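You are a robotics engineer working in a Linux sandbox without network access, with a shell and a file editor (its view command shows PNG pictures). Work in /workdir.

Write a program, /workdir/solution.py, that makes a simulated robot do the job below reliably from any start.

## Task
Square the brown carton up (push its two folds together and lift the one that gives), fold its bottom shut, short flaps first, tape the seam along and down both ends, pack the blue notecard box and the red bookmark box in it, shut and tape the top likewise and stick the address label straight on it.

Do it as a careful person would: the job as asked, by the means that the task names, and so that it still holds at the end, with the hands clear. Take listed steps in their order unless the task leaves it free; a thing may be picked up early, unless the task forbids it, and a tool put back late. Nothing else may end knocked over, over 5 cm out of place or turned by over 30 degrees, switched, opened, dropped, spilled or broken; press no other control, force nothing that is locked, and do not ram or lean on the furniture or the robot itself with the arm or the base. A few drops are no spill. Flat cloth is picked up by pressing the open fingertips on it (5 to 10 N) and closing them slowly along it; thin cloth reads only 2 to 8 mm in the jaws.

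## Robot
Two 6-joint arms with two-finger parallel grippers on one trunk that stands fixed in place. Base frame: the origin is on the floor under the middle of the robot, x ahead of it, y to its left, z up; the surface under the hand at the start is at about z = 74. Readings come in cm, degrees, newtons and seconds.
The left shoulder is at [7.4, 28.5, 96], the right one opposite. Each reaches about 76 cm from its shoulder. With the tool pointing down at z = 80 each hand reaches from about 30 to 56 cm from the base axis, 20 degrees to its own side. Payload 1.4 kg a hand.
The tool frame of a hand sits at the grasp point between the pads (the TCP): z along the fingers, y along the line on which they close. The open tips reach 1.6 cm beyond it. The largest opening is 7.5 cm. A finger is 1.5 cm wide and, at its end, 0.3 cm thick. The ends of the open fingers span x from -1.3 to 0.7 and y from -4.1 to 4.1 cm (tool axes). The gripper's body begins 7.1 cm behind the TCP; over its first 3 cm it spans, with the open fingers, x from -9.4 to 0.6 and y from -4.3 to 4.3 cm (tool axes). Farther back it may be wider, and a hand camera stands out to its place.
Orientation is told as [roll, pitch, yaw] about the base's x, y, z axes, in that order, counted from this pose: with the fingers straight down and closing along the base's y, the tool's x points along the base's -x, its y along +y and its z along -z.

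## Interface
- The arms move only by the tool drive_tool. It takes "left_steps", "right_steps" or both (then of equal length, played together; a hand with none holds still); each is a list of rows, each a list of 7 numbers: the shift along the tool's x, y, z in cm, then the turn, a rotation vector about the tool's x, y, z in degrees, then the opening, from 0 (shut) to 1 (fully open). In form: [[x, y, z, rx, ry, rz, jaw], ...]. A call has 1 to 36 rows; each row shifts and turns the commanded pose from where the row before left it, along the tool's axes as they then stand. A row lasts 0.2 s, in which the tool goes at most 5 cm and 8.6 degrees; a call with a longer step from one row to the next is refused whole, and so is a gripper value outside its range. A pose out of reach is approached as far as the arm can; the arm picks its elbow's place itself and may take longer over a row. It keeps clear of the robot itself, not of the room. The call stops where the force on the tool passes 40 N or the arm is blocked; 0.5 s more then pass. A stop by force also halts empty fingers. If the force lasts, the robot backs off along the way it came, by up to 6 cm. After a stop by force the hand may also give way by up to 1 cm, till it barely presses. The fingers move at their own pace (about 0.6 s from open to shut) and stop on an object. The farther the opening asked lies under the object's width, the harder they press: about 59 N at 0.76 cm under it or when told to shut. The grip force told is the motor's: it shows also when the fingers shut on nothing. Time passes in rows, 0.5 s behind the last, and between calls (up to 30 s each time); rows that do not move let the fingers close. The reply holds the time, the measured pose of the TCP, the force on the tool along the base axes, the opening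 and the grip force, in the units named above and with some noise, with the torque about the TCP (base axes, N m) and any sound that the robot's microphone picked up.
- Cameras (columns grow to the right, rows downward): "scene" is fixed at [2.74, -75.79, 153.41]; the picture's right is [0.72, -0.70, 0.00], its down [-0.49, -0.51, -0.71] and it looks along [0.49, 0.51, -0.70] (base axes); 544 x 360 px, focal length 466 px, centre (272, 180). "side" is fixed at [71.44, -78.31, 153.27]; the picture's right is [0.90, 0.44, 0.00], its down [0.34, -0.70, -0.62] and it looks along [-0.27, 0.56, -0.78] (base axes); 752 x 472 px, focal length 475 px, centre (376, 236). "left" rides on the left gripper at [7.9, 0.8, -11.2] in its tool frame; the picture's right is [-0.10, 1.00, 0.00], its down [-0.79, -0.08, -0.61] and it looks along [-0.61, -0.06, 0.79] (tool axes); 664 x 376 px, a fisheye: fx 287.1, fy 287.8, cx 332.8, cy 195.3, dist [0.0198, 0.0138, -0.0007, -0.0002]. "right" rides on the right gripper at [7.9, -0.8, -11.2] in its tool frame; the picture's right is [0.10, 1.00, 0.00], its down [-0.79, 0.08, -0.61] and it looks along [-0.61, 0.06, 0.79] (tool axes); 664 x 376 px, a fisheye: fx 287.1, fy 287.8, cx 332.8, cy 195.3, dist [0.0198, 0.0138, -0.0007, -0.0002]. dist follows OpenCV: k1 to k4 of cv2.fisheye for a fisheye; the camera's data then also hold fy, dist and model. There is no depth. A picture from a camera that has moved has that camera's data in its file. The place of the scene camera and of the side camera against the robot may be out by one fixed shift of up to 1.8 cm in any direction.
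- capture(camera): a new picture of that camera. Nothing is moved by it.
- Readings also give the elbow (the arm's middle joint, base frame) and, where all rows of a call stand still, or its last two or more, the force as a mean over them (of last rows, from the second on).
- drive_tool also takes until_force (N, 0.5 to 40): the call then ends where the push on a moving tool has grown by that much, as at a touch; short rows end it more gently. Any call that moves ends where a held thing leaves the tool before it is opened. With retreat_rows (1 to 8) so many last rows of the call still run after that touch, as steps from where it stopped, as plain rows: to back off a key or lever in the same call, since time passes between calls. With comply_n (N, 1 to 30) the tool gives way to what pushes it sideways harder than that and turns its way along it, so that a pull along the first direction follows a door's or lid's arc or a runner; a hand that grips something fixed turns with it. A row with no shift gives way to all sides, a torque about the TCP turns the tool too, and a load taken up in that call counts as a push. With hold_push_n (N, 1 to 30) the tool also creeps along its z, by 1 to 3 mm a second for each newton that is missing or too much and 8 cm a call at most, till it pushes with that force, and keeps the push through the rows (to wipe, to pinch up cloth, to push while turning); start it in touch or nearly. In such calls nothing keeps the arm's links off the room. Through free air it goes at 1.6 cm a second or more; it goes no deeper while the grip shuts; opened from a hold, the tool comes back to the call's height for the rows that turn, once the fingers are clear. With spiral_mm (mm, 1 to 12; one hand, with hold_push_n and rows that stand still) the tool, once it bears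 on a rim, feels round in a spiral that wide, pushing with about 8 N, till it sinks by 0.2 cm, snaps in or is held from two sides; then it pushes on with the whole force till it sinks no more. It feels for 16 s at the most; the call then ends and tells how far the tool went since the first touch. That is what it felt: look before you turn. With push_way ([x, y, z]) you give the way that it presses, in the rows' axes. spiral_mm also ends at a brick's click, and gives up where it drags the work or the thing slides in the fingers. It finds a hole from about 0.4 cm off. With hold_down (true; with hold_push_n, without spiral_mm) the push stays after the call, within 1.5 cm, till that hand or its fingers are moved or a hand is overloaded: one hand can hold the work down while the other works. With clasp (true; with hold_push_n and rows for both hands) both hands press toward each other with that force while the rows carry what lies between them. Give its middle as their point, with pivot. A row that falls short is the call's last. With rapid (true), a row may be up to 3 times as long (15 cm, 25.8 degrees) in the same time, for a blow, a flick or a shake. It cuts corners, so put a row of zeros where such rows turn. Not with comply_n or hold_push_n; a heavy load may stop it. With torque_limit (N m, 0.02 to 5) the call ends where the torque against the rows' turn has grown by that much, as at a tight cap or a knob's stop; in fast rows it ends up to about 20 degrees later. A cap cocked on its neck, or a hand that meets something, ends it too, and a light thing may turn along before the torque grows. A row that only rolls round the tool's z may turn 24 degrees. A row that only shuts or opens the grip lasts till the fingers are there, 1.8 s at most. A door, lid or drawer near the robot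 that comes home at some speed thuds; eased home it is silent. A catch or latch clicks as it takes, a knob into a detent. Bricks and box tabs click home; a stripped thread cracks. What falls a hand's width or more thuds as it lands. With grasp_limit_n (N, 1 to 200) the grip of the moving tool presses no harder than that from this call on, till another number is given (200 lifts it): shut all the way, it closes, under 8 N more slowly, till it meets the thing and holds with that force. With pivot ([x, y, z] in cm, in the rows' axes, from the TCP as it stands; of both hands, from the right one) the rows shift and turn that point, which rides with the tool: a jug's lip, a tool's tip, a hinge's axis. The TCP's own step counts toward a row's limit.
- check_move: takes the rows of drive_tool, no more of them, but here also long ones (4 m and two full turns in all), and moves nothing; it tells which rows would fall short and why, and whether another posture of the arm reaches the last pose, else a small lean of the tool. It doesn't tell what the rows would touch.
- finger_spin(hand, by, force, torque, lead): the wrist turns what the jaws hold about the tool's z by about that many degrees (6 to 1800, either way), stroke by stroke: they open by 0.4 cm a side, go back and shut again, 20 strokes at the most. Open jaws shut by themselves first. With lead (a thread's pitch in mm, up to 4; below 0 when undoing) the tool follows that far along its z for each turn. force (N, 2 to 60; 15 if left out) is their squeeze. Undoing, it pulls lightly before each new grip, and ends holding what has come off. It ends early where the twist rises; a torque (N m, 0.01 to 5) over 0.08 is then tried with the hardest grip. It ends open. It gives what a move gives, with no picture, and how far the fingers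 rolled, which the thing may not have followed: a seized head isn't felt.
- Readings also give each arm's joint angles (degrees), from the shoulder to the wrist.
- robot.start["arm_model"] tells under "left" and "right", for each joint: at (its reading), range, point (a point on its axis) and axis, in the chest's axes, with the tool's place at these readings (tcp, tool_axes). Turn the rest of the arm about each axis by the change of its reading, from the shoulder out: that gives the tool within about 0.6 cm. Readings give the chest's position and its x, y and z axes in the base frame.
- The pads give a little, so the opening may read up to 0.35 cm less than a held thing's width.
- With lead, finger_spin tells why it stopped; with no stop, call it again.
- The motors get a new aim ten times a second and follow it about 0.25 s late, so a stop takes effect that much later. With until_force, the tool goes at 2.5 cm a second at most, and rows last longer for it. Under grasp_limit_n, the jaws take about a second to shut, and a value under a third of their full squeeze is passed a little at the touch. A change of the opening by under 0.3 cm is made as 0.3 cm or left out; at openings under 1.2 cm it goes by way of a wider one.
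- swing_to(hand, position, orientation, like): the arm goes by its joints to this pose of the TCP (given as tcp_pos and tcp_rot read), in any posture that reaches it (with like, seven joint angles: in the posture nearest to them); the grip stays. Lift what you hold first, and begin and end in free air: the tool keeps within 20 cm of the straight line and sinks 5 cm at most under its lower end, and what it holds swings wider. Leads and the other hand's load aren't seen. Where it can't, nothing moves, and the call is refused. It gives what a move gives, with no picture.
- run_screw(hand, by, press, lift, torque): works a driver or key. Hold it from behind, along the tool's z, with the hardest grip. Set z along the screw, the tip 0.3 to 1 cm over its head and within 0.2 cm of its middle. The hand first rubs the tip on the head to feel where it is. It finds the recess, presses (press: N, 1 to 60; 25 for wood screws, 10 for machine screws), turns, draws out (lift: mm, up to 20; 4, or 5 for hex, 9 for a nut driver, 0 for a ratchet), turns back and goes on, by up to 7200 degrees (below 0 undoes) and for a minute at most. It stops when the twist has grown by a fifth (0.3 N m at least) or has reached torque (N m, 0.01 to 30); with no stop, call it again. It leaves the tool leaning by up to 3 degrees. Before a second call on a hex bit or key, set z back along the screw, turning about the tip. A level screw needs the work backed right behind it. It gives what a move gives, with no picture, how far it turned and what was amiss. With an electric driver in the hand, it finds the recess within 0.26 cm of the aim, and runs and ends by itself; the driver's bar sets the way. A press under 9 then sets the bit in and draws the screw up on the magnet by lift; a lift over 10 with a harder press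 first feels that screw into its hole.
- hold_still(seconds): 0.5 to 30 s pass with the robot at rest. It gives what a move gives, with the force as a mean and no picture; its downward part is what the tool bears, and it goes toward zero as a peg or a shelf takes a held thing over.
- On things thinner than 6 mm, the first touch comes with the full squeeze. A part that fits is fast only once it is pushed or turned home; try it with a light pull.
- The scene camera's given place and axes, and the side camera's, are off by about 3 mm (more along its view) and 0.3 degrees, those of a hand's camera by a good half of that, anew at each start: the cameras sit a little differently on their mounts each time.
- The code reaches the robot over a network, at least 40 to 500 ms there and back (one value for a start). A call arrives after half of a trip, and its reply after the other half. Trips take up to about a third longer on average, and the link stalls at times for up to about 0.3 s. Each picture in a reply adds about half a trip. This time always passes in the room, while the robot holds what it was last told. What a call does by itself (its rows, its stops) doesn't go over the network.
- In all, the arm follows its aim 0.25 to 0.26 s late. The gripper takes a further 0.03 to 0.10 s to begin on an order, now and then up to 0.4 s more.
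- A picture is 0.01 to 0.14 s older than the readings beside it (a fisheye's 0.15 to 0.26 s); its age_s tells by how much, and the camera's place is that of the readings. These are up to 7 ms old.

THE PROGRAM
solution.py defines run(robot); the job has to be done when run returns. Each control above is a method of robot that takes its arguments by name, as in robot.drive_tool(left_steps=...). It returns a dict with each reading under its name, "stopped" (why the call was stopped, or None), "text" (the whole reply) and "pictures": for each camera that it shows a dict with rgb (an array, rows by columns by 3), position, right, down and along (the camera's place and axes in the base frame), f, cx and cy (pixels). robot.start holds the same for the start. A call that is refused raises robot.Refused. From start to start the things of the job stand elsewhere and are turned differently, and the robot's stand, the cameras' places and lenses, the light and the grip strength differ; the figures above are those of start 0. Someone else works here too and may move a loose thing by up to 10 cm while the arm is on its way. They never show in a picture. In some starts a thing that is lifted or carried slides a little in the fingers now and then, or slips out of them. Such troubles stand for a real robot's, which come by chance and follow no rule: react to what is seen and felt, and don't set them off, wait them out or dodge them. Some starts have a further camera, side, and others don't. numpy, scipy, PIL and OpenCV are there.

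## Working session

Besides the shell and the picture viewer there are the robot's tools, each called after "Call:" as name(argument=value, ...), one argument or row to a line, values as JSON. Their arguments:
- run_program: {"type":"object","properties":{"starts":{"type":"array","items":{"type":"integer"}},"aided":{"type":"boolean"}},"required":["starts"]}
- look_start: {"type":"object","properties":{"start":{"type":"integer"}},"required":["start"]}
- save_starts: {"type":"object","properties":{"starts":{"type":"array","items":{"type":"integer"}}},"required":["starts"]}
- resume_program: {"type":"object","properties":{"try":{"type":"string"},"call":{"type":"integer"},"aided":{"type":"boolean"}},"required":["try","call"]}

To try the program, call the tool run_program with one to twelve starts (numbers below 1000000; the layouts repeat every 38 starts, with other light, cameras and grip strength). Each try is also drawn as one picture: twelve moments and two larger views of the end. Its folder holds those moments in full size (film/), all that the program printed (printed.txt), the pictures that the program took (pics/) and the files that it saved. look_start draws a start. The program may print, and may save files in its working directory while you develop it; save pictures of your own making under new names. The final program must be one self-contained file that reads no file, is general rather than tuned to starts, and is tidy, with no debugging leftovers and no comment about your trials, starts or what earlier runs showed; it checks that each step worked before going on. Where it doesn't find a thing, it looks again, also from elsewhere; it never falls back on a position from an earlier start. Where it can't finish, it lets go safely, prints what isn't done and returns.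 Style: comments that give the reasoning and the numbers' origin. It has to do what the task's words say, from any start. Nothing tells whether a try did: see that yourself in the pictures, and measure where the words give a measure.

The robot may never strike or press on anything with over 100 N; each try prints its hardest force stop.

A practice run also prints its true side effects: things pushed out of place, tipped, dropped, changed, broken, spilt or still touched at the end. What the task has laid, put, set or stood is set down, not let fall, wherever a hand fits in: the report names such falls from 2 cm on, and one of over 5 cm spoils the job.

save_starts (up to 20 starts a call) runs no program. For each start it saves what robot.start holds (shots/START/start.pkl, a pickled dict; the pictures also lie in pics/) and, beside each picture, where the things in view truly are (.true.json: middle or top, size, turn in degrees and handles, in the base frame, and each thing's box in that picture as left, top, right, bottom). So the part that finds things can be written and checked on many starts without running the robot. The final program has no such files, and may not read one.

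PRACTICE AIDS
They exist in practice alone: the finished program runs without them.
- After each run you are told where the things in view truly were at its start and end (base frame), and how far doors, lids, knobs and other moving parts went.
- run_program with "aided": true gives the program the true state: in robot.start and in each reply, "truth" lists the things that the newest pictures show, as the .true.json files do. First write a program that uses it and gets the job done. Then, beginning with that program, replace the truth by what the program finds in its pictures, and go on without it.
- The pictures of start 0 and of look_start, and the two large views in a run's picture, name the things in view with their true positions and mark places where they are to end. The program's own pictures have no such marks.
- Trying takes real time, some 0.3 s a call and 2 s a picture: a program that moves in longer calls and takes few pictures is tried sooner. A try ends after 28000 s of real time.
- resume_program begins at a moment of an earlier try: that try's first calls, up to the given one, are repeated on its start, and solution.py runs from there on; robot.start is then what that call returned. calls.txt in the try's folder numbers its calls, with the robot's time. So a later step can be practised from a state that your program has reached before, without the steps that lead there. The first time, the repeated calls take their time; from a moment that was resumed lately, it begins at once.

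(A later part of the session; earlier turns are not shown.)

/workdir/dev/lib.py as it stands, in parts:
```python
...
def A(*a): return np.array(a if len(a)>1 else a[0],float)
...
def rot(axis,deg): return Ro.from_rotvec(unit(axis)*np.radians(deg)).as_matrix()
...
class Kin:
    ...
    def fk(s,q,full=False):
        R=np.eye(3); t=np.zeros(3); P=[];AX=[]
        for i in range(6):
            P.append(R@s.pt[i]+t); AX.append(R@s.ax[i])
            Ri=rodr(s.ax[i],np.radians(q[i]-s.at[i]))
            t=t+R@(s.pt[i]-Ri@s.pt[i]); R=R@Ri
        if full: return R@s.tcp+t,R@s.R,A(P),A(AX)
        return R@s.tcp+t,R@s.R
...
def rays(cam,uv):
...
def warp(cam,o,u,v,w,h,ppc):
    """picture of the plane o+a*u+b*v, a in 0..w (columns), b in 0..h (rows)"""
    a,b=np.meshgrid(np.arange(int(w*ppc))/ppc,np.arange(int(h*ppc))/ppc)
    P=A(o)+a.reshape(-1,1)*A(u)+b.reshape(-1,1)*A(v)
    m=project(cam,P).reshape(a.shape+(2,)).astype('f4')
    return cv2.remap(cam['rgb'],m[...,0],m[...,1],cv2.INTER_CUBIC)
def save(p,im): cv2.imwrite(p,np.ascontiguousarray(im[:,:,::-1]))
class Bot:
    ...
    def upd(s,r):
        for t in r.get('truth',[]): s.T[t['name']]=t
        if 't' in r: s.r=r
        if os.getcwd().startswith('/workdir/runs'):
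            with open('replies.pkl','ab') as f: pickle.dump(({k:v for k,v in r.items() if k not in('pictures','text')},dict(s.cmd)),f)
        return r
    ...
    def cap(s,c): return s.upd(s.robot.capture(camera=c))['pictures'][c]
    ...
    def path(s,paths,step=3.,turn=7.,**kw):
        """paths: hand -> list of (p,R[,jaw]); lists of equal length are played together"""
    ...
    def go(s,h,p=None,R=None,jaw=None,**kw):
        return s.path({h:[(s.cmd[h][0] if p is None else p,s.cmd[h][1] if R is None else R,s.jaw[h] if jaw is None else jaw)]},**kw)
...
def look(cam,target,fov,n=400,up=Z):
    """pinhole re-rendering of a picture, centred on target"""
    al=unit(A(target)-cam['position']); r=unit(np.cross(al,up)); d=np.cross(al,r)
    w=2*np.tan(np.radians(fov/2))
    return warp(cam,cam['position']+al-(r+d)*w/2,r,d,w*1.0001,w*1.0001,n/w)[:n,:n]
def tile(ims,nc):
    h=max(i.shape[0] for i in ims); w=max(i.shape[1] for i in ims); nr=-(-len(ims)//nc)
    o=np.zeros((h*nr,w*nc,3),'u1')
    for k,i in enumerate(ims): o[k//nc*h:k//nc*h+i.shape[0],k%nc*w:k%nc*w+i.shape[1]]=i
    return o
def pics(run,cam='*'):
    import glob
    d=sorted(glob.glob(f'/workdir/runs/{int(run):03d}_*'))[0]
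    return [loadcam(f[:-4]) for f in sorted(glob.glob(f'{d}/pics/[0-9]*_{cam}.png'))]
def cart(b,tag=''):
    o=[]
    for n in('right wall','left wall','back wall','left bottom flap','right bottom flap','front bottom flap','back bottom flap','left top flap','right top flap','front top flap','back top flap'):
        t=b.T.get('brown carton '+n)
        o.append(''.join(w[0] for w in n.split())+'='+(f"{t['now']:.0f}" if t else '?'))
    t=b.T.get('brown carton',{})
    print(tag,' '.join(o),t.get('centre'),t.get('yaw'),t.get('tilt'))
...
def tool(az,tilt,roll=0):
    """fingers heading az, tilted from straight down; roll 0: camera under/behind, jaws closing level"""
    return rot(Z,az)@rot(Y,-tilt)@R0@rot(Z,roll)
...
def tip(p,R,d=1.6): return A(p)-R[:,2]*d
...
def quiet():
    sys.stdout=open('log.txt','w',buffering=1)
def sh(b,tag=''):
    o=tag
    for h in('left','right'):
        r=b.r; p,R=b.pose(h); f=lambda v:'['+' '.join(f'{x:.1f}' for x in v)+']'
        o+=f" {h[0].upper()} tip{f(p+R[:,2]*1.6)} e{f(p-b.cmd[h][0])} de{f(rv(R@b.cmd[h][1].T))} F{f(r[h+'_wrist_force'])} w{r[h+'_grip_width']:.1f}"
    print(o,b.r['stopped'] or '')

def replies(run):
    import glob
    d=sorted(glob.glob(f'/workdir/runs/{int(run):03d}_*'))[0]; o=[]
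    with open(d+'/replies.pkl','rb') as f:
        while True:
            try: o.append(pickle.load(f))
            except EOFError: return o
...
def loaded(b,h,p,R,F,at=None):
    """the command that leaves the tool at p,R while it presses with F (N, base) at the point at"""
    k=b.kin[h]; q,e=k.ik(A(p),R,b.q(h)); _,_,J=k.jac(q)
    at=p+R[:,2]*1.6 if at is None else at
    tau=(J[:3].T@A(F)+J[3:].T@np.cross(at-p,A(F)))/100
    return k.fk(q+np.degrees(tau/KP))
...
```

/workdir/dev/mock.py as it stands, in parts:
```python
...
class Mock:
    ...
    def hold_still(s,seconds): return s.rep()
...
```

```bash
cd /workdir; cat $(ls -d runs/* | tail -1)/log.txt | sed 's/lbf.*btf//; s/ e\[[^]]*\] de\[[^]]*\]//g'; ls $(ls -d runs/* | tail -1) $(ls -d runs/* | tail -1)/pics
```

```text
18 L tip[43.7 9.2 74.4] F[-2.4 11.4 2.5] w0.0 R tip[48.8 -24.4 78.9] F[-0.6 -13.3 4.1] w0.9 
 rw=22 lw=22 bw=158 =-0 [45.4, -0.9, 74.2] -82.0 0
26 L tip[43.7 9.2 74.4] F[-1.3 11.8 0.8] w0.0 R tip[48.6 -23.2 81.2] F[2.2 -13.8 6.3] w0.9 
 rw=32 lw=32 bw=148 =-0 [45.4, -0.9, 74.2] -82.0 0
34 L tip[43.7 9.1 74.4] F[-2.8 14.1 1.4] w0.0 R tip[48.3 -21.9 82.8] F[3.8 -14.2 9.1] w0.9 
 rw=42 lw=42 bw=138 =-0 [45.4, -0.9, 74.2] -82.0 0
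42 L tip[43.7 9.1 74.4] F[-1.8 13.6 2.2] w0.0 R tip[47.8 -19.7 84.6] F[2.1 -8.9 8.1] w1.0 
 rw=54 lw=54 bw=126 =-0 [45.4, -0.9, 74.2] -82.0 0
50 L tip[43.7 9.2 74.4] F[0.1 7.5 0.2] w0.0 R tip[47.6 -19.1 85.2] F[2.9 -7.3 7.2] w1.0 
 rw=58 lw=58 bw=122 =-0 [45.3, -1.0, 74.2] -82.0 0
58 L tip[43.7 9.3 74.3] F[-2.8 6.9 2.6] w0.0 R tip[47.5 -18.1 85.9] F[2.3 -6.0 6.9] w1.0 
 rw=63 lw=63 bw=117 =-0 [45.3, -1.0, 74.3] -82.0 0
66 L tip[43.7 9.3 74.3] F[0.7 5.8 1.7] w0.0 R tip[47.2 -16.2 86.7] F[3.4 -3.6 6.2] w1.0 
 rw=72 lw=72 bw=108 =-0 [45.3, -1.0, 74.3] -82.0 1
74 L tip[43.8 9.3 74.3] F[1.5 3.3 1.6] w0.0 R tip[46.8 -14.7 87.2] F[3.4 -2.4 3.9] w1.0 
 rw=78 lw=78 bw=102 =-0 [45.2, -1.1, 74.3] -83.0 1
82 L tip[43.7 9.4 74.3] F[-0.4 1.1 2.0] w0.0 R tip[46.1 -12.6 87.6] F[0.5 -2.3 3.8] w1.0 
 rw=86 lw=86 bw=94 =-0 [45.2, -1.1, 74.3] -83.0 1
90 L tip[43.8 9.4 74.3] F[1.6 1.1 1.9] w0.0 R tip[46.6 -10.9 87.8] F[1.2 -1.6 3.6] w1.0 
 rw=92 lw=92 bw=88 =-0 [45.2, -1.1, 74.3] -83.0 1
90 L tip[43.8 9.4 74.3] F[-0.1 2.1 2.2] w0.0 R tip[46.7 -11.8 87.8] F[0.4 -1.1 0.9] w1.0 
 rw=89 lw=89 bw=91 =-0 [45.2, -1.1, 74.3] -83.0 1
90 L tip[43.8 9.4 74.3] F[0.4 2.0 2.2] w0.0 R tip[47.0 -13.0 87.7] F[-1.6 0.8 0.9] w1.0 
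 rw=84 lw=84 bw=96 =-0 [45.2, -1.1, 74.3] -83.0 1
90 L tip[43.8 9.4 74.3] F[0.6 1.2 1.5] w0.0 R tip[47.1 -13.9 87.8] F[-0.9 -0.3 -0.7] w1.0 
 rw=80 lw=80 bw=100 =-0 [45.2, -1.1, 74.5] -83.0 0
90 L tip[43.8 9.4 74.3] F[0.4 1.1 1.4] w0.0 R tip[47.3 -14.9 87.8] F[-1.1 -0.6 -0.1] w1.0 
 rw=75 lw=75 bw=105 =-0 [45.3, -1.1, 74.5] -83.0 0
90 L tip[43.8 9.4 74.3] F[0.7 1.4 2.2] w0.0 R tip[47.4 -16.8 87.7] F[-0.1 -0.2 -0.6] w1.0 
 rw=65 lw=65 bw=115 =-0 [45.2, -1.0, 74.7] -83.0 2
runs/019_start21:
calls.txt
film
film.png
log.txt
pics
printed.txt
replies.pkl
solution.py

runs/019_start21/pics:
034_right.json
034_right.png
047_side.json
047_side.png
048_right.json
048_right.png
049_left.json
049_left.png
056_side.json
056_side.png
057_scene.json
057_scene.png
```

View /workdir/runs/019_start21/film.png

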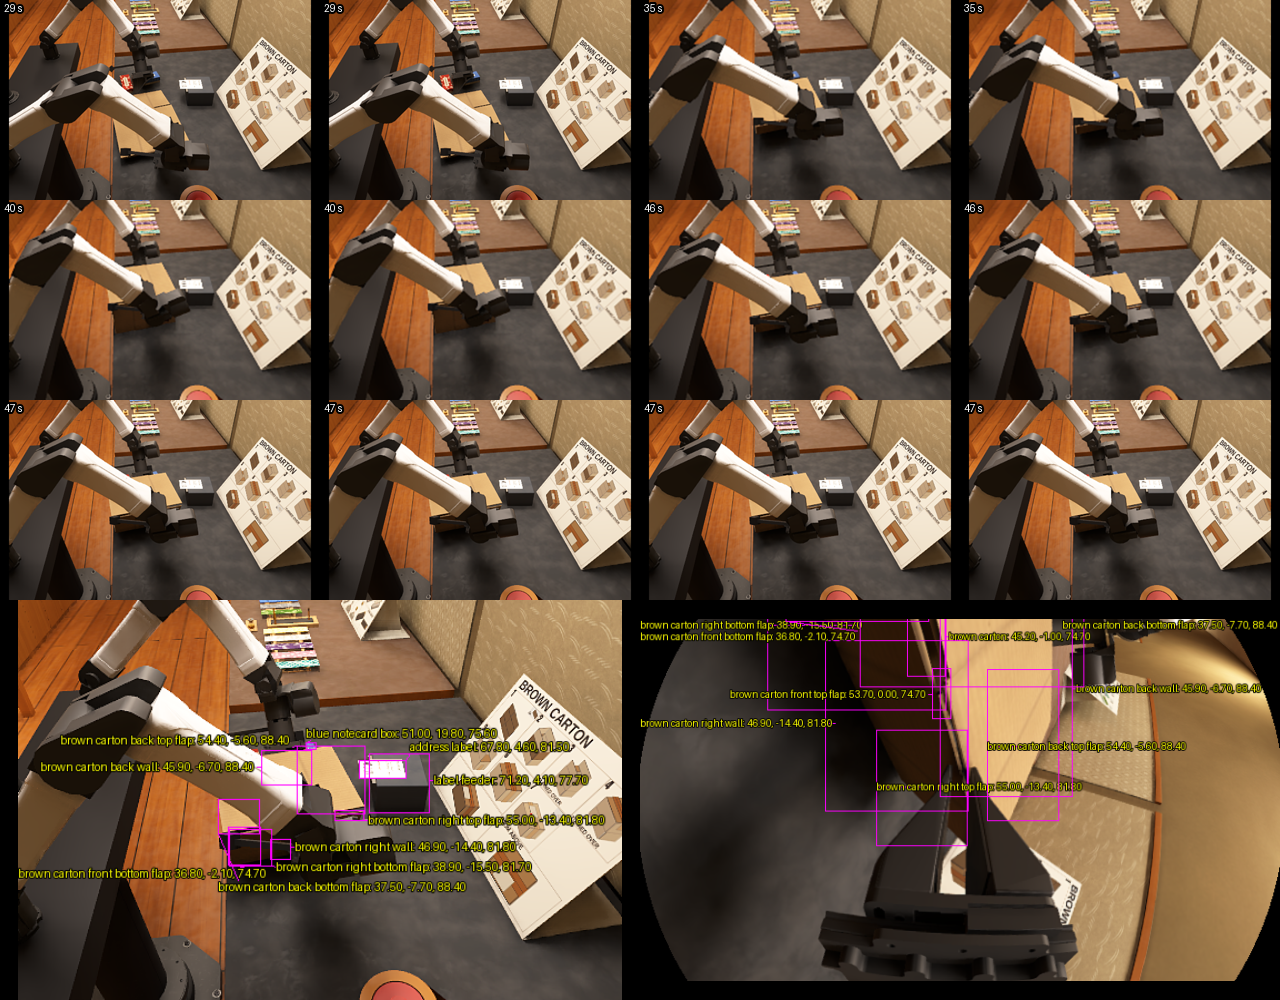

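```bash
cd /workdir; cat runs/019_start21/calls.txt | cut -c1-110; python3 - <<'E'
import sys; sys.path.insert(0,'dev')
from lib import *
rs=replies(19)
for i,(r,c) in enumerate(rs): print(i,r.get('t'))
E
```

```text
1 1.2 s swing_to
2 2.0 s drive_tool
3 3.2 s swing_to
4 5.0 s drive_tool
5 7.6 s drive_tool
6 9.2 s drive_tool
7 10.3 s swing_to
8 11.7 s drive_tool
9 13.1 s swing_to
10 14.4 s swing_to
11 16.9 s drive_tool
12 17.0 s capture
13 17.2 s capture
14 19.1 s drive_tool
15 20.2 s drive_tool
16 21.3 s drive_tool
17 22.5 s drive_tool
18 23.9 s drive_tool
19 24.0 s capture
20 24.2 s capture
21 25.5 s drive_tool
22 26.4 s drive_tool
23 27.2 s drive_tool
24 28.2 s drive_tool
25 28.4 s capture
26 28.6 s capture
27 28.8 s capture
28 30.1 s drive_tool
29 31.2 s drive_tool
30 32.2 s drive_tool
31 33.1 s drive_tool
32 34.5 s drive_tool
33 35.6 s drive_tool
34 36.8 s drive_tool
35 37.8 s drive_tool
36 39.1 s drive_tool
37 40.3 s drive_tool
38 40.5 s capture
39 40.7 s capture
40 40.9 s capture
41 42.0 s drive_tool
42 43.1 s drive_tool
43 44.1 s drive_tool
44 45.1 s drive_tool
45 46.4 s drive_tool
46 46.5 s capture
47 46.7 s capture
0 28.8
1 30.1
2 31.2
3 32.2
4 33.1
5 34.5
6 35.6
7 36.8
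8 37.8
9 39.1
10 40.3
11 None
12 None
13 None
14 42.0
15 43.1
16 44.1
17 45.1
18 46.4
19 None
20 None
```

View /workdir/runs/019_start21/pics/047_side.png

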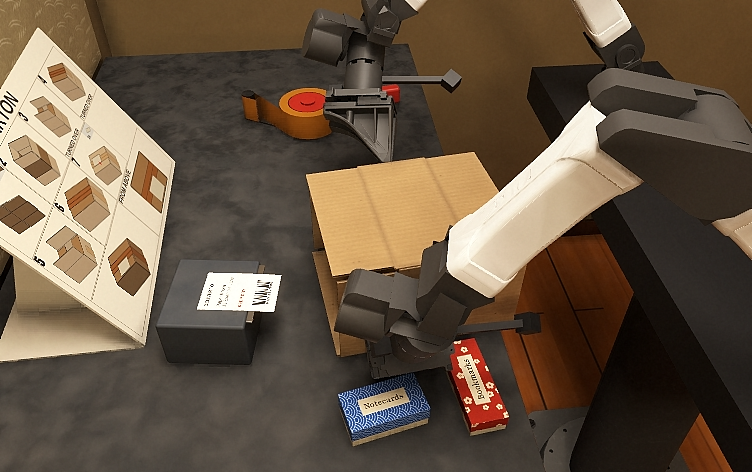

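```bash
cd /workdir; cat >> dev/lib.py <<'E'
def resume(robot,run,idx=-1,jaw=None):
    """Bot for a resumed try: commanded poses as they stood at reply idx of that run"""
    quiet(); b=Bot(robot); rs=replies(run)
    t=robot.start.get('t')
    m=[c for r,c in rs if t is not None and r.get('t') is not None and abs(r['t']-t)<0.06]
    b.cmd=dict(m[-1] if m else rs[idx][1])
    if jaw: b.jaw=dict(zip(('left','right'),jaw))
    return b
E
cat > solution.py <<'E'
import sys; sys.path.insert(0,'/workdir/dev')
from lib import *
def run(robot):
    b=resume(robot,19,jaw=(0,.13)); cart(b)
    p,R=b.cmd['right']; v=rot(Z,-83)@X
    for k in range(1,5):
        b.go('right',p+v*k*3-Z*k*0.5,step=1); sh(b); cart(b)
    for k in range(3):
        b.upd(robot.hold_still(seconds=10)); cart(b,b.r['t'])
    b.cap('side')
E
python3 dev/mock.py r19:10
```

```text
mock ok 7
```

Call:
resume_program(
  try="019_start21",
  call=37,
  aided=true,
)

```text
start 21: the program ran to its end; ended at 78 s after 8 calls; force stops 0; side effects: order carton is still touched; picture: runs/020_start21/film.png
truly, at the start (base frame, cm): brown carton middle [46.4, -8.5, 74.2], turned -83.0 degrees; blue notecard box middle [51.0, 19.8, 75.6], turned 103.0 degrees; brown carton inside top [42.2, -9.0, 81.6], turned -83.0 degrees; red bookmark box middle [39.8, 17.4, 75.3], turned -173.0 degrees; address label middle [67.8, 4.6, 81.5], turned -98.0 degrees; brown carton front bottom flap middle [38.0, -9.6, 74.2], turned to 0.0 degrees (shut 90.0, open 0.0); brown carton left bottom flap middle [37.9, -6.3, 74.8], turned to 0.0 degrees (shut 90.0, open 0.0); brown carton back bottom flap middle [39.8, -24.0, 75.1], turned to 0.0 degrees (shut 90.0, open 0.0); brown carton right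 bottom flap middle [40.6, -27.1, 74.4], turned to -0.0 degrees (shut 90.0, open 0.0); brown carton left wall middle [46.0, -5.3, 74.8], turned to 2.0 degrees (shut 90.0, open 0.0); brown carton back wall middle [48.3, -22.9, 75.1], turned to 178.0 degrees (shut 90.0, open 0.0); brown carton right wall middle [48.7, -26.1, 74.4], turned to 2.0 degrees (shut 90.0, open 0.0); brown carton left top flap middle [54.0, -4.2, 74.8], turned to 0.0 degrees (shut 90.0, open 0.0); brown carton front top flap middle [54.9, -7.4, 74.2], turned to 0.0 degrees (shut 90.0, open 0.0); brown carton back top flap middle [56.7, -21.8, 75.1], turned to 0.0 degrees (shut 90.0, open 0.0); brown carton right top flap middle [56.7, -25.1, 74.4], turned to -0.0 degrees (shut 90.0, open 0.0)
truly, at the end (base frame, cm): brown carton middle [45.2, -1.1, 74.2], turned -83.0 degrees; blue notecard box middle [51.0, 19.8, 75.6], turned 103.0 degrees; brown carton inside top [41.0, -1.6, 81.6], turned -83.0 degrees; red bookmark box middle [39.7, 17.4, 75.3], turned -173.0 degrees; address label middle [67.8, 4.6, 81.5], turned -98.0 degrees; brown carton left wall middle [44.6, 3.6, 78.7], turned to 35.5 degrees (shut 90.0, open 0.0); brown carton right wall middle [47.3, -17.4, 78.4], turned to 35.5 degrees (shut 90.0, open 0.0); brown carton left bottom flap middle [36.6, 2.6, 78.7], turned to 0.0 degrees (shut 90.0, open 0.0); brown carton left top flap middle [52.7, 4.6, 78.7], turned to 0.0 degrees (shut 90.0, open 0.0); brown carton back wall middle [46.7, -12.7, 83.0], turned to 144.5 degrees (shut 90.0, open 0.0); brown carton right bottom flap middle [39.2, -18.4, 78.4], turned to 0.0 degrees (shut 90.0, open 0.0); brown carton right top flap middle [55.3, -16.4, 78.4], turned to -0.0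 degrees (shut 90.0, open 0.0); brown carton front bottom flap middle [36.8, -2.1, 74.2], turned to 0.1 degrees (shut 90.0, open 0.0); brown carton front top flap middle [53.6, 0.0, 74.2], turned to 0.1 degrees (shut 90.0, open 0.0); brown carton back bottom flap middle [38.2, -13.8, 83.0], turned to 0.0 degrees (shut 90.0, open 0.0); brown carton back top flap middle [55.1, -11.7, 83.0], turned to 0.0 degrees (shut 90.0, open 0.0)
truly, parts that move: brown carton front bottom flap turns from 90 (shut) to 0 (open) degrees: 0 at the start, 0 to 0.1 on the way, 0.1 at the end; brown carton left bottom flap turns from 90 (shut) to 0 (open) degrees: 0 at the start, 0 to 0 on the way, 0 at the end; brown carton back bottom flap turns from 90 (shut) to 0 (open) degrees: 0 at the start, 0 to 0 on the way, 0 at the end; brown carton right bottom flap turns from 90 (shut) to 0 (open) degrees: -0 at the start, -0 to -0 on the way, 0 at the end; brown carton left wall turns from 90 (shut) to 0 (open) degrees: 2 at the start, 2 to 92.2 on the way, 35.5 at the end; brown carton back wall turns from 90 (shut) to 0 (open) degrees: 178 at the start, 87.8 to 178 on the way, 144.5 at the end; brown carton right wall turns from 90 (shut) to 0 (open) degrees: 2 at the start, 2 to 92.2 on the way, 35.5 at the end; brown carton left top flap turns from 90 (shut) to 0 (open) degrees: 0 at the start, 0 to 0 on the way, 0 at the end
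```

```bash
cd /workdir; cat $(ls -d runs/* | tail -1)/log.txt | sed 's/lbf.*btf//; s/ e\[[^]]*\] de\[[^]]*\]//g'
```

```text
 rw=92 lw=92 bw=88 =-0 [45.2, -1.1, 74.3] -83.0 1
 L tip[43.8 9.4 74.3] F[0.5 2.7 1.2] w0.0 R tip[46.9 -13.7 87.5] F[-1.7 -1.1 1.6] w1.0 
 rw=81 lw=81 bw=99 =-0 [45.2, -1.1, 74.3] -83.0 1
 L tip[43.8 9.4 74.3] F[0.9 2.9 1.6] w0.0 R tip[47.1 -16.7 86.5] F[-0.9 -0.5 1.8] w1.0 
 rw=69 lw=69 bw=111 =-0 [45.2, -1.0, 74.3] -83.0 0
 L tip[43.7 9.4 74.3] F[0.6 2.0 1.2] w0.0 R tip[47.3 -19.7 85.5] F[-1.8 1.6 0.8] w1.0 
 rw=55 lw=55 bw=125 =-0 [45.2, -1.0, 74.2] -83.0 0
 L tip[43.8 9.4 74.3] F[0.3 1.9 2.6] w0.0 R tip[47.7 -22.7 85.0] F[-2.9 1.0 1.2] w1.0 
 rw=36 lw=36 bw=144 =-0 [45.2, -1.0, 74.2] -83.0 0
56.7 rw=36 lw=36 bw=144 =-0 [45.2, -1.0, 74.2] -83.0 0
67.3 rw=36 lw=36 bw=144 =-0 [45.2, -1.0, 74.2] -83.0 0
78.0 rw=36 lw=36 bw=144 =0 [45.2, -1.1, 74.2] -83.0 0
```

```bash
cd /workdir; cat > solution.py <<'E'
import sys; sys.path.insert(0,'/workdir/dev')
from lib import *
def run(robot):
    b=resume(robot,19,jaw=(0,.13)); cart(b); sh(b)
    c=A(b.T['brown carton']['centre']); c[2]=0; yaw=b.T['brown carton']['yaw']; v=rot(Z,yaw)@X
    H2=c+v*10.5+Z*74.35
    arc=lambda t,r=14.4: H2+r*(v*np.cos(np.radians(t))+Z*np.sin(np.radians(t)))
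    def step(t,tilt,F):
        R=tool(yaw+160,tilt,90)
        b.path({'right':[loaded(b,'right',tip(arc(t,14.2)-v*.3,R),R,-Z*F-v*1)]},step=0.8,turn=3); sh(b,str(t)); cart(b)
    step(90,45,5)
    p,R=b.cmd['left']; b.path({'left':[(p-v*3+Z*3,R),(p-v*8+Z*16,R)]})
    for t,ti,F in((100,40,5),(110,35,5),(120,30,4),(130,30,3),(140,30,3)): step(t,ti,F)
    b.cap('side')
    for t,ti,F in((130,30,1),(120,30,0),(110,30,0),(100,30,0)): step(t,ti,F)
    p,R=b.cmd['right']; b.go('right',p+Z*5,step=1); cart(b)
    b.cap('side')
E
python3 dev/mock.py r19:10
```

```text
mock ok 12
```

Call:
resume_program(
  try="019_start21",
  call=37,
  aided=true,
)

```text
start 21: the program ran to its end; ended at 59 s after 14 calls; force stops 0; side effects: none; picture: runs/021_start21/film.png
truly, at the start (base frame, cm): brown carton middle [46.4, -8.5, 74.2], turned -83.0 degrees; blue notecard box middle [51.0, 19.8, 75.6], turned 103.0 degrees; brown carton inside top [42.2, -9.0, 81.6], turned -83.0 degrees; red bookmark box middle [39.8, 17.4, 75.3], turned -173.0 degrees; address label middle [67.8, 4.6, 81.5], turned -98.0 degrees; brown carton front bottom flap middle [38.0, -9.6, 74.2], turned to 0.0 degrees (shut 90.0, open 0.0); brown carton left bottom flap middle [37.9, -6.3, 74.8], turned to 0.0 degrees (shut 90.0, open 0.0); brown carton back bottom flap middle [39.8, -24.0, 75.1], turned to 0.0 degrees (shut 90.0, open 0.0); brown carton right bottom flap middle [40.6, -27.1, 74.4], turned to -0.0 degrees (shut 90.0, open 0.0); brown carton left wall middle [46.0, -5.3, 74.8], turned to 2.0 degrees (shut 90.0, open 0.0); brown carton back wall middle [48.3, -22.9, 75.1], turned to 178.0 degrees (shut 90.0, open 0.0); brown carton right wall middle [48.7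, -26.1, 74.4], turned to 2.0 degrees (shut 90.0, open 0.0); brown carton left top flap middle [54.0, -4.2, 74.8], turned to 0.0 degrees (shut 90.0, open 0.0); brown carton front top flap middle [54.9, -7.4, 74.2], turned to 0.0 degrees (shut 90.0, open 0.0); brown carton back top flap middle [56.7, -21.8, 75.1], turned to 0.0 degrees (shut 90.0, open 0.0); brown carton right top flap middle [56.7, -25.1, 74.4], turned to -0.0 degrees (shut 90.0, open 0.0)
truly, at the end (base frame, cm): brown carton middle [45.5, -0.3, 74.2], turned -82.0 degrees; blue notecard box middle [51.0, 19.8, 75.6], turned 103.0 degrees; red bookmark box middle [39.5, 18.3, 75.3], turned -172.0 degrees; address label middle [67.8, 4.6, 81.5], turned -98.0 degrees; brown carton back wall middle [45.7, -1.7, 89.0], turned to 95.4 degrees (shut 90.0, open 0.0); brown carton back bottom flap middle [37.3, -2.8, 89.0], turned to 0.0 degrees (shut 90.0, open 0.0); brown carton left wall middle [44.2, 9.6, 81.6], turned to 84.6 degrees (shut 90.0, open 0.0); brown carton right wall middle [47.1, -11.6, 81.6], turned to 84.6 degrees (shut 90.0, open 0.0); brown carton back top flap middle [54.1, -0.5, 89.0], turned to 0.0 degrees (shut 90.0, open 0.0); brown carton left bottom flap middle [36.1, 8.5, 81.6], turned to 0.0 degrees (shut 90.0, open 0.0); brown carton right bottom flap middle [39.0, -12.7, 81.6], turned to 0.0 degrees (shut 90.0, open 0.0); brown carton left top flap middle [52.2, 10.7, 81.6], turned to 0.0 degrees (shut 90.0, open 0.0); brown carton right top flap middle [55.1, -10.5, 81.6], turned to -0.0 degrees (shut 90.0, open 0.0); brown carton front bottom flap middle [37.1, -1.5, 74.2], turned to 0.1 degrees (shut 90.0, open 0.0); brown carton front top flap middle [54.0, 0.8,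 74.2], turned to 0.1 degrees (shut 90.0, open 0.0); label feeder middle [71.2, 4.1, 77.7], turned -98.0 degrees
truly, parts that move: brown carton front bottom flap turns from 90 (shut) to 0 (open) degrees: 0 at the start, 0 to 0.1 on the way, 0.1 at the end; brown carton left bottom flap turns from 90 (shut) to 0 (open) degrees: 0 at the start, 0 to 0 on the way, 0 at the end; brown carton back bottom flap turns from 90 (shut) to 0 (open) degrees: 0 at the start, 0 to 0 on the way, 0 at the end; brown carton right bottom flap turns from 90 (shut) to 0 (open) degrees: -0 at the start, -0 to -0 on the way, 0 at the end; brown carton left wall turns from 90 (shut) to 0 (open) degrees: 2 at the start, 2 to 135 on the way, 84.6 at the end; brown carton back wall turns from 90 (shut) to 0 (open) degrees: 178 at the start, 45 to 178 on the way, 95.4 at the end; brown carton right wall turns from 90 (shut) to 0 (open) degrees: 2 at the start, 2 to 135 on the way, 84.6 at the end; brown carton left top flap turns from 90 (shut) to 0 (open) degrees: 0 at the start, 0 to 0 on the way, 0 at the end
```

```bash
cd /workdir; cat > lg <<'E'
#!/bin/bash
d=$(ls -d /workdir/runs/* | tail -1); [ -n "$1" ] && d=$(ls -d /workdir/runs/$(printf %03d $1)_*)
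cat $d/log.txt
E
chmod +x lg; ./lg | sed 's/lbf.*btf//; s/ e\[[^]]*\] de\[[^]]*\]//g'
```

```text
 rw=92 lw=92 bw=88 =-0 [45.2, -1.1, 74.3] -83.0 1
 L tip[43.8 9.4 74.3] F[0.7 1.0 2.4] w0.0 R tip[46.6 -10.9 87.8] F[0.6 -1.5 3.5] w1.0 
90 L tip[43.8 9.4 74.3] F[0.7 1.8 1.2] w0.0 R tip[46.2 -11.4 87.9] F[0.8 -1.6 2.7] w1.0 
 rw=92 lw=92 bw=88 =-0 [45.2, -1.1, 74.3] -83.0 1
100 L tip[42.6 16.8 89.9] F[0.3 -0.4 -0.6] w0.0 R tip[45.8 -8.9 87.8] F[0.7 -0.7 3.5] w1.0 
 rw=101 lw=101 bw=79 =-0 [45.2, -1.1, 74.2] -83.0 0
110 L tip[42.6 16.8 89.9] F[1.6 -0.1 -0.1] w0.0 R tip[45.4 -6.4 87.2] F[-2.0 -1.0 1.9] w1.0 
 rw=112 lw=112 bw=68 =-0 [45.2, -1.1, 74.2] -83.0 0
120 L tip[42.6 16.8 89.9] F[0.2 0.2 0.4] w0.0 R tip[45.1 -4.1 86.3] F[-1.5 -0.5 3.1] w1.0 
 rw=122 lw=122 bw=58 =-0 [45.2, -1.1, 74.2] -83.0 0
130 L tip[42.6 16.8 90.0] F[0.5 0.2 -0.7] w0.0 R tip[44.8 -2.2 85.1] F[-1.4 -1.2 1.1] w1.0 
 rw=131 lw=131 bw=49 =-0 [45.2, -1.1, 74.2] -83.0 0
140 L tip[42.6 16.8 90.0] F[-0.3 -0.7 0.0] w0.0 R tip[45.1 -0.5 84.3] F[-0.6 -2.9 4.1] w1.0 
 rw=135 lw=135 bw=45 =-0 [45.5, -0.4, 74.2] -82.0 0
130 L tip[42.6 16.8 90.0] F[-0.1 0.5 -0.6] w0.0 R tip[45.0 -1.7 84.9] F[-2.2 -2.0 0.0] w1.0 
 rw=132 lw=132 bw=48 =-0 [45.5, -0.4, 74.2] -82.0 0
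120 L tip[42.7 16.8 90.0] F[0.4 -0.6 -0.3] w0.0 R tip[45.4 -3.8 86.6] F[0.0 0.2 -0.6] w1.0 
 rw=121 lw=121 bw=59 =-0 [45.5, -0.3, 74.2] -82.0 0
110 L tip[42.7 16.8 90.0] F[0.1 0.2 0.2] w0.0 R tip[45.7 -5.9 87.5] F[0.3 -0.2 -0.3] w1.0 
 rw=111 lw=111 bw=69 =0 [45.5, -0.3, 74.2] -82.0 0
100 L tip[42.7 16.8 90.0] F[0.9 -0.3 -0.6] w0.0 R tip[45.9 -8.3 88.1] F[-0.1 0.2 -1.6] w1.0 
 rw=102 lw=102 bw=78 =0 [45.5, -0.3, 74.2] -82.0 0
 rw=85 lw=85 bw=95 =0 [45.5, -0.3, 74.2] -82.0 0
```

```bash
cd /workdir; ls -t v | head -40; ls runs; python3 - <<'E'
import sys; sys.path.insert(0,'dev')
from lib import *
st=pickle.load(open('shots/0/start.pkl','rb'))
print(st['arm_model']['right']['range'])
import glob
for s in range(38):
    T={}
    for f in glob.glob(f'shots/{s}/pics/*.true.json'):
        for t in json.load(open(f))['things']: T[t['name']]=t
    g=[t for n,t in T.items() if 'gun' in n or 'tape' in n]
    if s<4: print(g)
E
```

```text
a.png
b.png
scene3.png
side3.png
scene2.png
side2.png
scene1.png
side1.png
scene0.png
side0.png
002_start1
004_start33
005_start33
006_start33
007_start33
008_start33
009_start33
010_start33
011_start33
012_start33
013_start33
014_start29
015_start29
016_start21
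017_start21
018_start21
019_start21
020_start21
021_start21
[[-148.0, 173.0], [-88.0, 118.0], [0.0, 0.0], [2.0, 175.0], [-88.0, 88.0], [2.0, 178.0], [-118.0, 118.0]]
[]
[]
[]
[]
```

```bash
cd /workdir; for r in 002 004 005 006 007; do ls runs/${r}_*/pics | grep png | tr '\n' ' '; echo; done; python3 - <<'E'
import sys; sys.path.insert(0,'dev')
from lib import *
for run in (4,5,6,7,8):
    try:
        for r,c in replies(run):
            for t in r.get('truth',[]):
                if 'gun' in t['name'] or 'tape' in t['name']: print(run,t); raise StopIteration
    except StopIteration: pass
    except Exception as e: print(run,e)
E
```

```text
000_left.png 000_right.png 000_scene.png 000_side.png 
000_left.png 000_right.png 000_scene.png 000_side.png 014_right.png 
000_left.png 000_right.png 000_scene.png 000_side.png 003_right.png 006_right.png 008_right.png 011_right.png 013_right.png 015_right.png 018_right.png 019_side.png 020_scene.png 
000_left.png 000_right.png 000_scene.png 000_side.png 004_right.png 008_right.png 011_right.png 015_right.png 018_right.png 022_right.png 026_right.png 029_right.png 
000_left.png 000_right.png 000_scene.png 000_side.png 005_left.png 009_left.png 012_left.png 016_left.png 020_left.png 023_left.png 032_side.png 033_left.png 034_right.png 045_side.png 046_scene.png 
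4 [Errno 2] No such file or directory: '/workdir/runs/004_start33/replies.pkl'
5 [Errno 2] No such file or directory: '/workdir/runs/005_start33/replies.pkl'
6 [Errno 2] No such file or directory: '/workdir/runs/006_start33/replies.pkl'
7 [Errno 2] No such file or directory: '/workdir/runs/007_start33/replies.pkl'
8 [Errno 2] No such file or directory: '/workdir/runs/008_start33/replies.pkl'
```

```bash
cd /workdir; python3 - <<'E'
import sys; sys.path.insert(0,'dev')
from lib import *
ps=pics(6,'right')[1:]
save('v/a.png',tile([p['rgb'] for p in ps],2))
for p in ps: print(p['position'])
E
```

```text
[ 60.16 -12.35 103.94]
[ 59.97 -30.11 103.26]
[ 62.03 -22.   100.22]
[ 60.03 -53.83  95.02]
[ 53.95 -37.87  89.48]
[ 51.95 -68.03  89.21]
[ 44.93 -42.03  92.95]
[ 44.98 -54.07  96.37]
```

View /workdir/v/a.png

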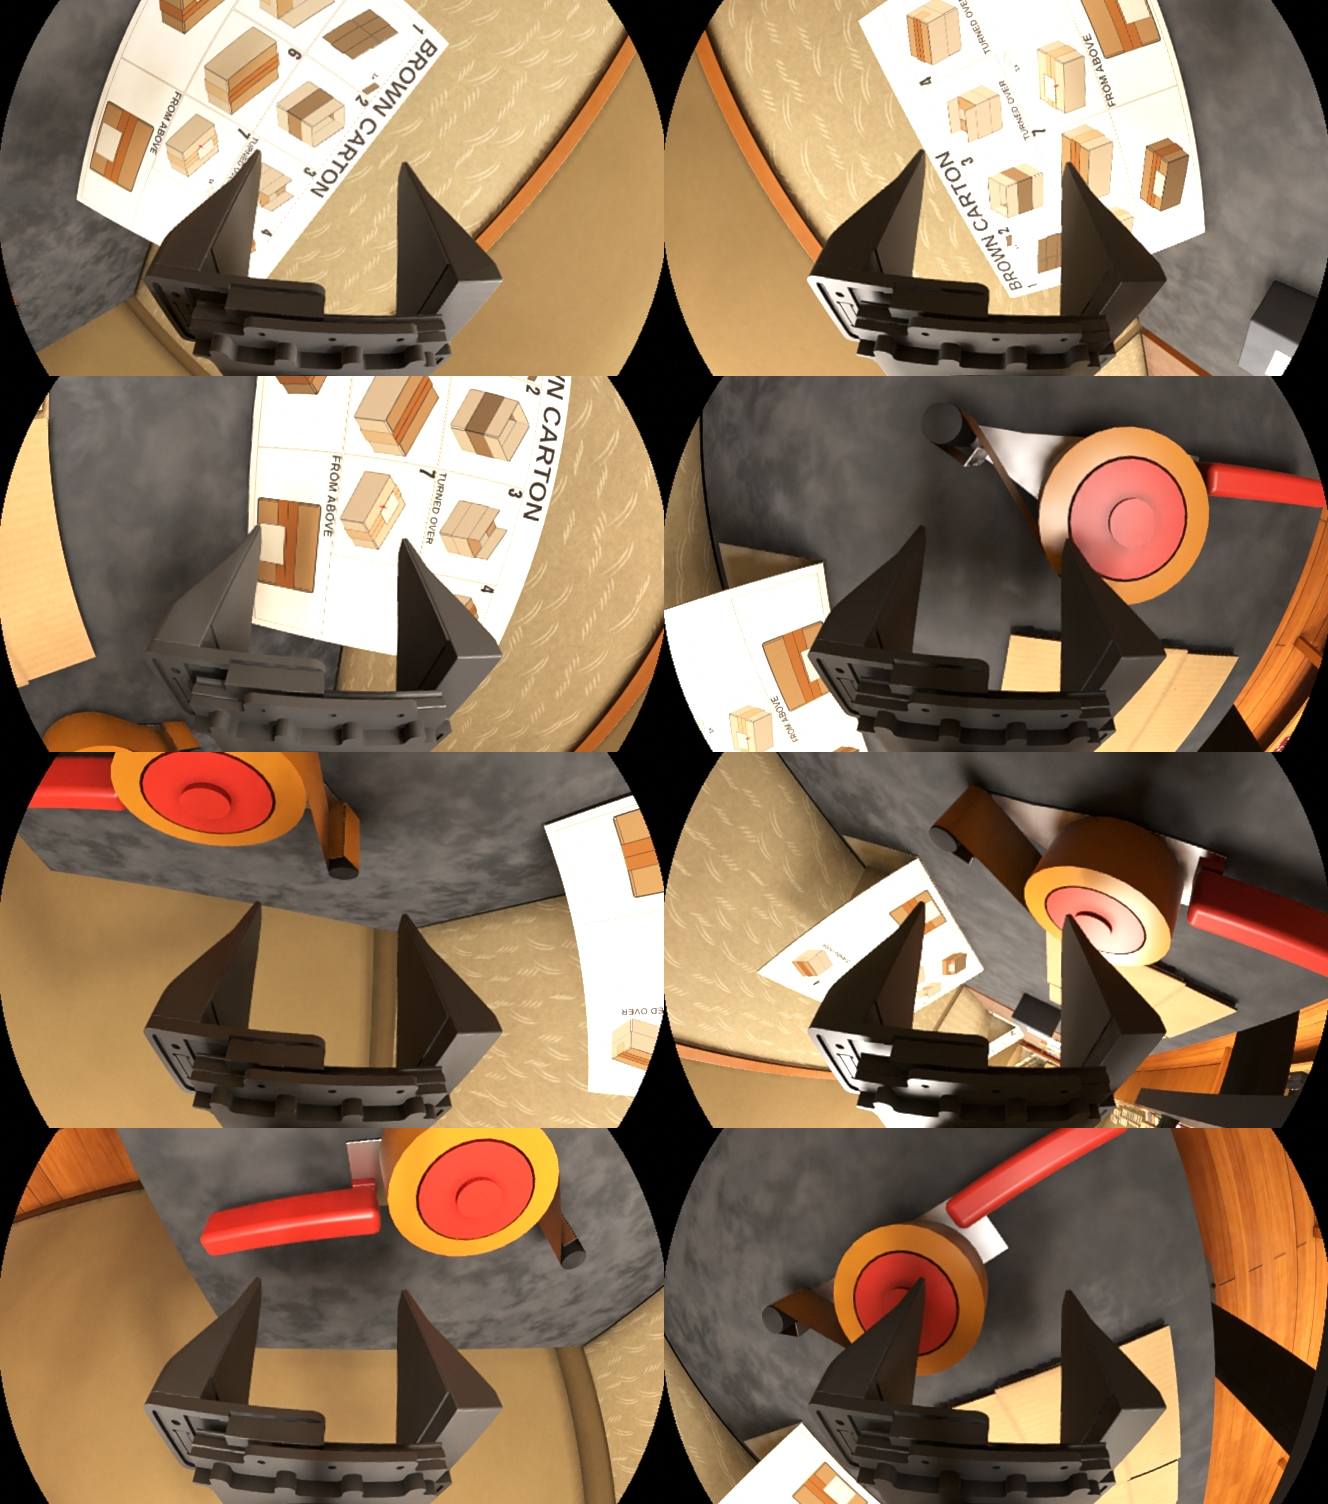

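```bash
cd /workdir; python3 - <<'E'
import sys; sys.path.insert(0,'dev')
from lib import *
ps=pics(6,'right')[1:]
import glob
T={}
for f in sorted(glob.glob('runs/006*/pics/*.true.json')):
    for t in json.load(open(f))['things']: T[t['name']]=t
print([t for n,t in T.items() if 'gun' in n])
ims=[]
for i,uv in ((3,(295,55)),(4,(340,90)),(5,(300,70)),(6,(568,115)),(7,(120,190))):
    c=ps[i]; d=rays(c,uv)[0]; im=look(c,c['position']+d,30,400,up=-c['down'])
    ims.append((255*(im/255.)**0.6).astype('u1'))
c=ps[3]; 
ims.append(warp(c,A(38,-44,79.7),X,-Y,33,22,12))
save('v/a.png',tile(ims,3))
E
```

```text
[]
```

View /workdir/v/a.png

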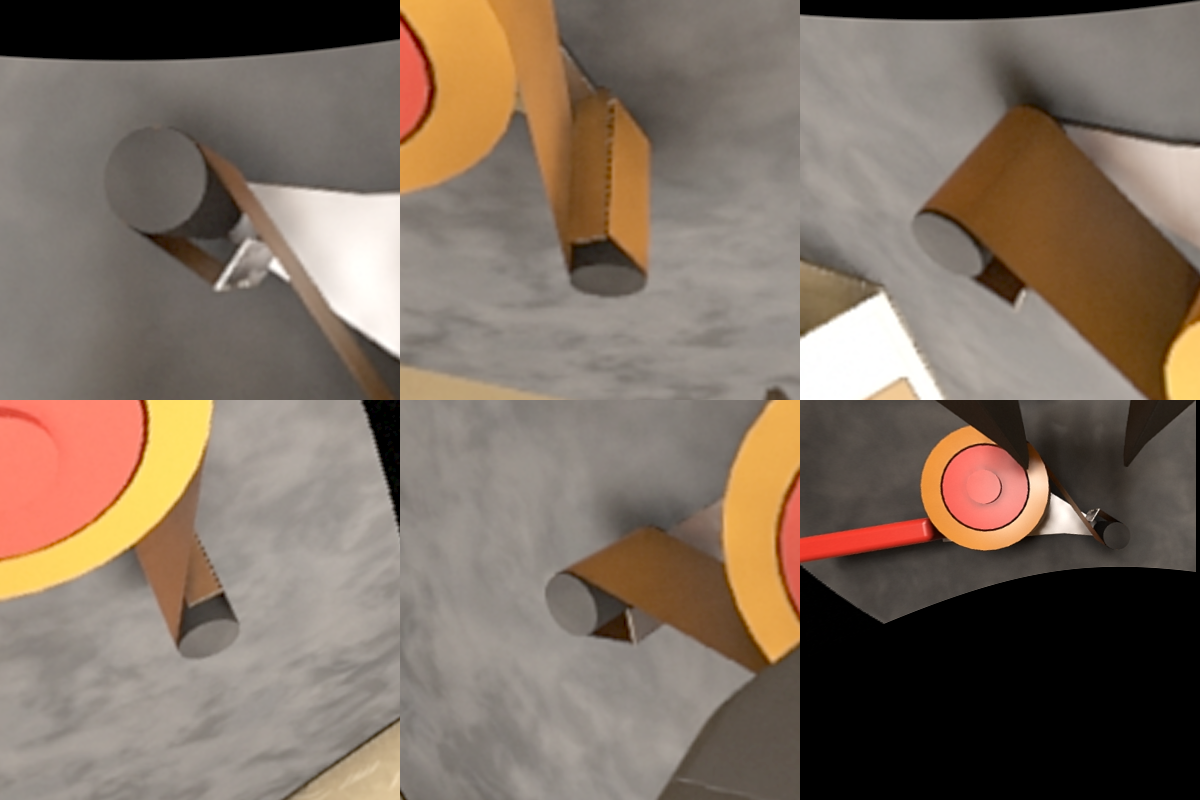

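```bash
cd /workdir; cat > dev/gs.py <<'E'
import sys; sys.path.insert(0,'/workdir/dev')
from lib import *
st=pickle.load(open('shots/0/start.pkl','rb'))
kin={h:Kin(st['arm_model'][h]) for h in('left','right')}
k=kin['right']
print(k.pt,k.ax,k.at,k.tcp,k.R)
E
python3 dev/gs.py
```

```text
[[  6.   -30.    91.91]
 [  7.99 -29.82  96.  ]
 [  7.66 -29.85 122.4 ]
 [ 32.63 -27.64 119.54]
 [ 36.53 -27.3  112.12]
 [ 32.57 -27.64 108.61]] [[ 0.    0.    1.  ]
 [-0.09  1.    0.  ]
 [-0.09  1.    0.  ]
 [-0.09  1.    0.  ]
 [-1.   -0.09  0.  ]
 [-0.    0.   -1.  ]] [  5.05  -0.72 110.99  70.    89.77   5.09] [ 28.11 -27.59  95.53] [[-1.  0. -0.]
 [ 0.  1.  0.]
 [ 0.  0. -1.]]
```

```bash
cd /workdir; cat >> dev/lib.py <<'E'
LO=A(-148,-88,2,-88,2,-118); HI=A(173,118,175,88,178,118)
def aik(h,p,R):
    """closed-form joints (deg) and the least margin to a limit (deg; negative = out of reach)"""
    s=1 if h=='right' else -1
    W=A(p)-16.6*R[:,2]-4.46*R[:,0]-A(6,-30*s,96)
    a=np.arctan2(W[1],W[0]); e=A(np.cos(a),np.sin(a),0); n=A(-e[1],e[0],0)
    z=R[:,2]; ph=np.arctan2(z@e,-z[2]); link=e*np.sin(ph)-Z*np.cos(ph)
    q5=np.arcsin(np.clip(z@n,-1,1))
    r=np.hypot(W[0],W[1])-2-7.42*np.sin(ph); hgt=W[2]+7.42*np.cos(ph); d=np.hypot(r,hgt)
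    c=(d*d-26.4**2-25.23**2)/(2*26.4*25.23); el=np.arccos(np.clip(c,-1,1))
    q2=np.arctan2(r,hgt)-np.arctan2(25.23*np.sin(el),26.4+25.23*np.cos(el))
    x0=-(e*np.cos(ph)+Z*np.sin(ph)); y0=np.cross(z,x0)
    q6=np.arctan2(R[:,0]@y0,R[:,0]@x0)
    q=np.degrees([s*a,q2,el,0,s*q5,s*q6]); q[2]+=13.76; q[3]=180.27-np.degrees(ph)-q[1]-q[2]; q[4]+=90
    m=min((q-LO).min(),(HI-q).min(),(51.63-d)*4)
    return q,m
E
cat > dev/gs.py <<'E'
import sys; sys.path.insert(0,'/workdir/dev')
from lib import *
st=pickle.load(open('shots/0/start.pkl','rb'))
rng=np.random.default_rng(0)
for h in('left','right'):
    k=Kin(st['arm_model'][h]); print(k.rng.T)
    for i in range(4):
        q=A(0,30,90,0,90,0)+rng.uniform(-40,40,6); p,R=k.fk(q); print(q,aik(h,p,R)[0]-q)
E
python3 dev/gs.py
```

```text
[[-148.  -88.    2.  -88.    2. -118.]
 [ 173.  118.  175.   88.  178.  118.]]
[ 10.96  11.58  53.28 -38.68 115.06  33.02] [ -0.07  -0.12   0.1    0.32 -50.09   0.07]
[  8.53  48.36  93.49  34.81 115.27 -39.78] [  0.04   0.1   -0.14   0.34 -50.54   0.04]
[ 28.59  -7.31 108.37 -25.95 119.05   3.32] [ -0.02  -0.02  -0.12   0.42 -58.08   0.  ]
[-16.02  23.81  52.27 -30.06 103.65  11.78] [ -0.02  -0.05  -0.04   0.37 -27.28   0.01]
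[[-148.  -88.    2.  -88.    2. -118.]
 [ 173.  118.  175.   88.  178.  118.]]
[  9.23  20.69 129.78  38.47 104.84  12.04] [ -0.05   0.1   -0.12   0.26 -29.69  -0.04]
[ 15.08  21.11  60.81  17.72  92.03 -15.18] [ 0.02  0.11 -0.29  0.43 -4.07  0.01]
[ -1.13  61.16 124.72 -11.38  95.72 -14.25] [  0.02   0.03  -0.14   0.37 -11.45   0.02]
[ 7.54 17.03 81.33 31.22 68.17  9.85] [-0.    0.11 -0.22  0.37 43.66  0.  ]
```

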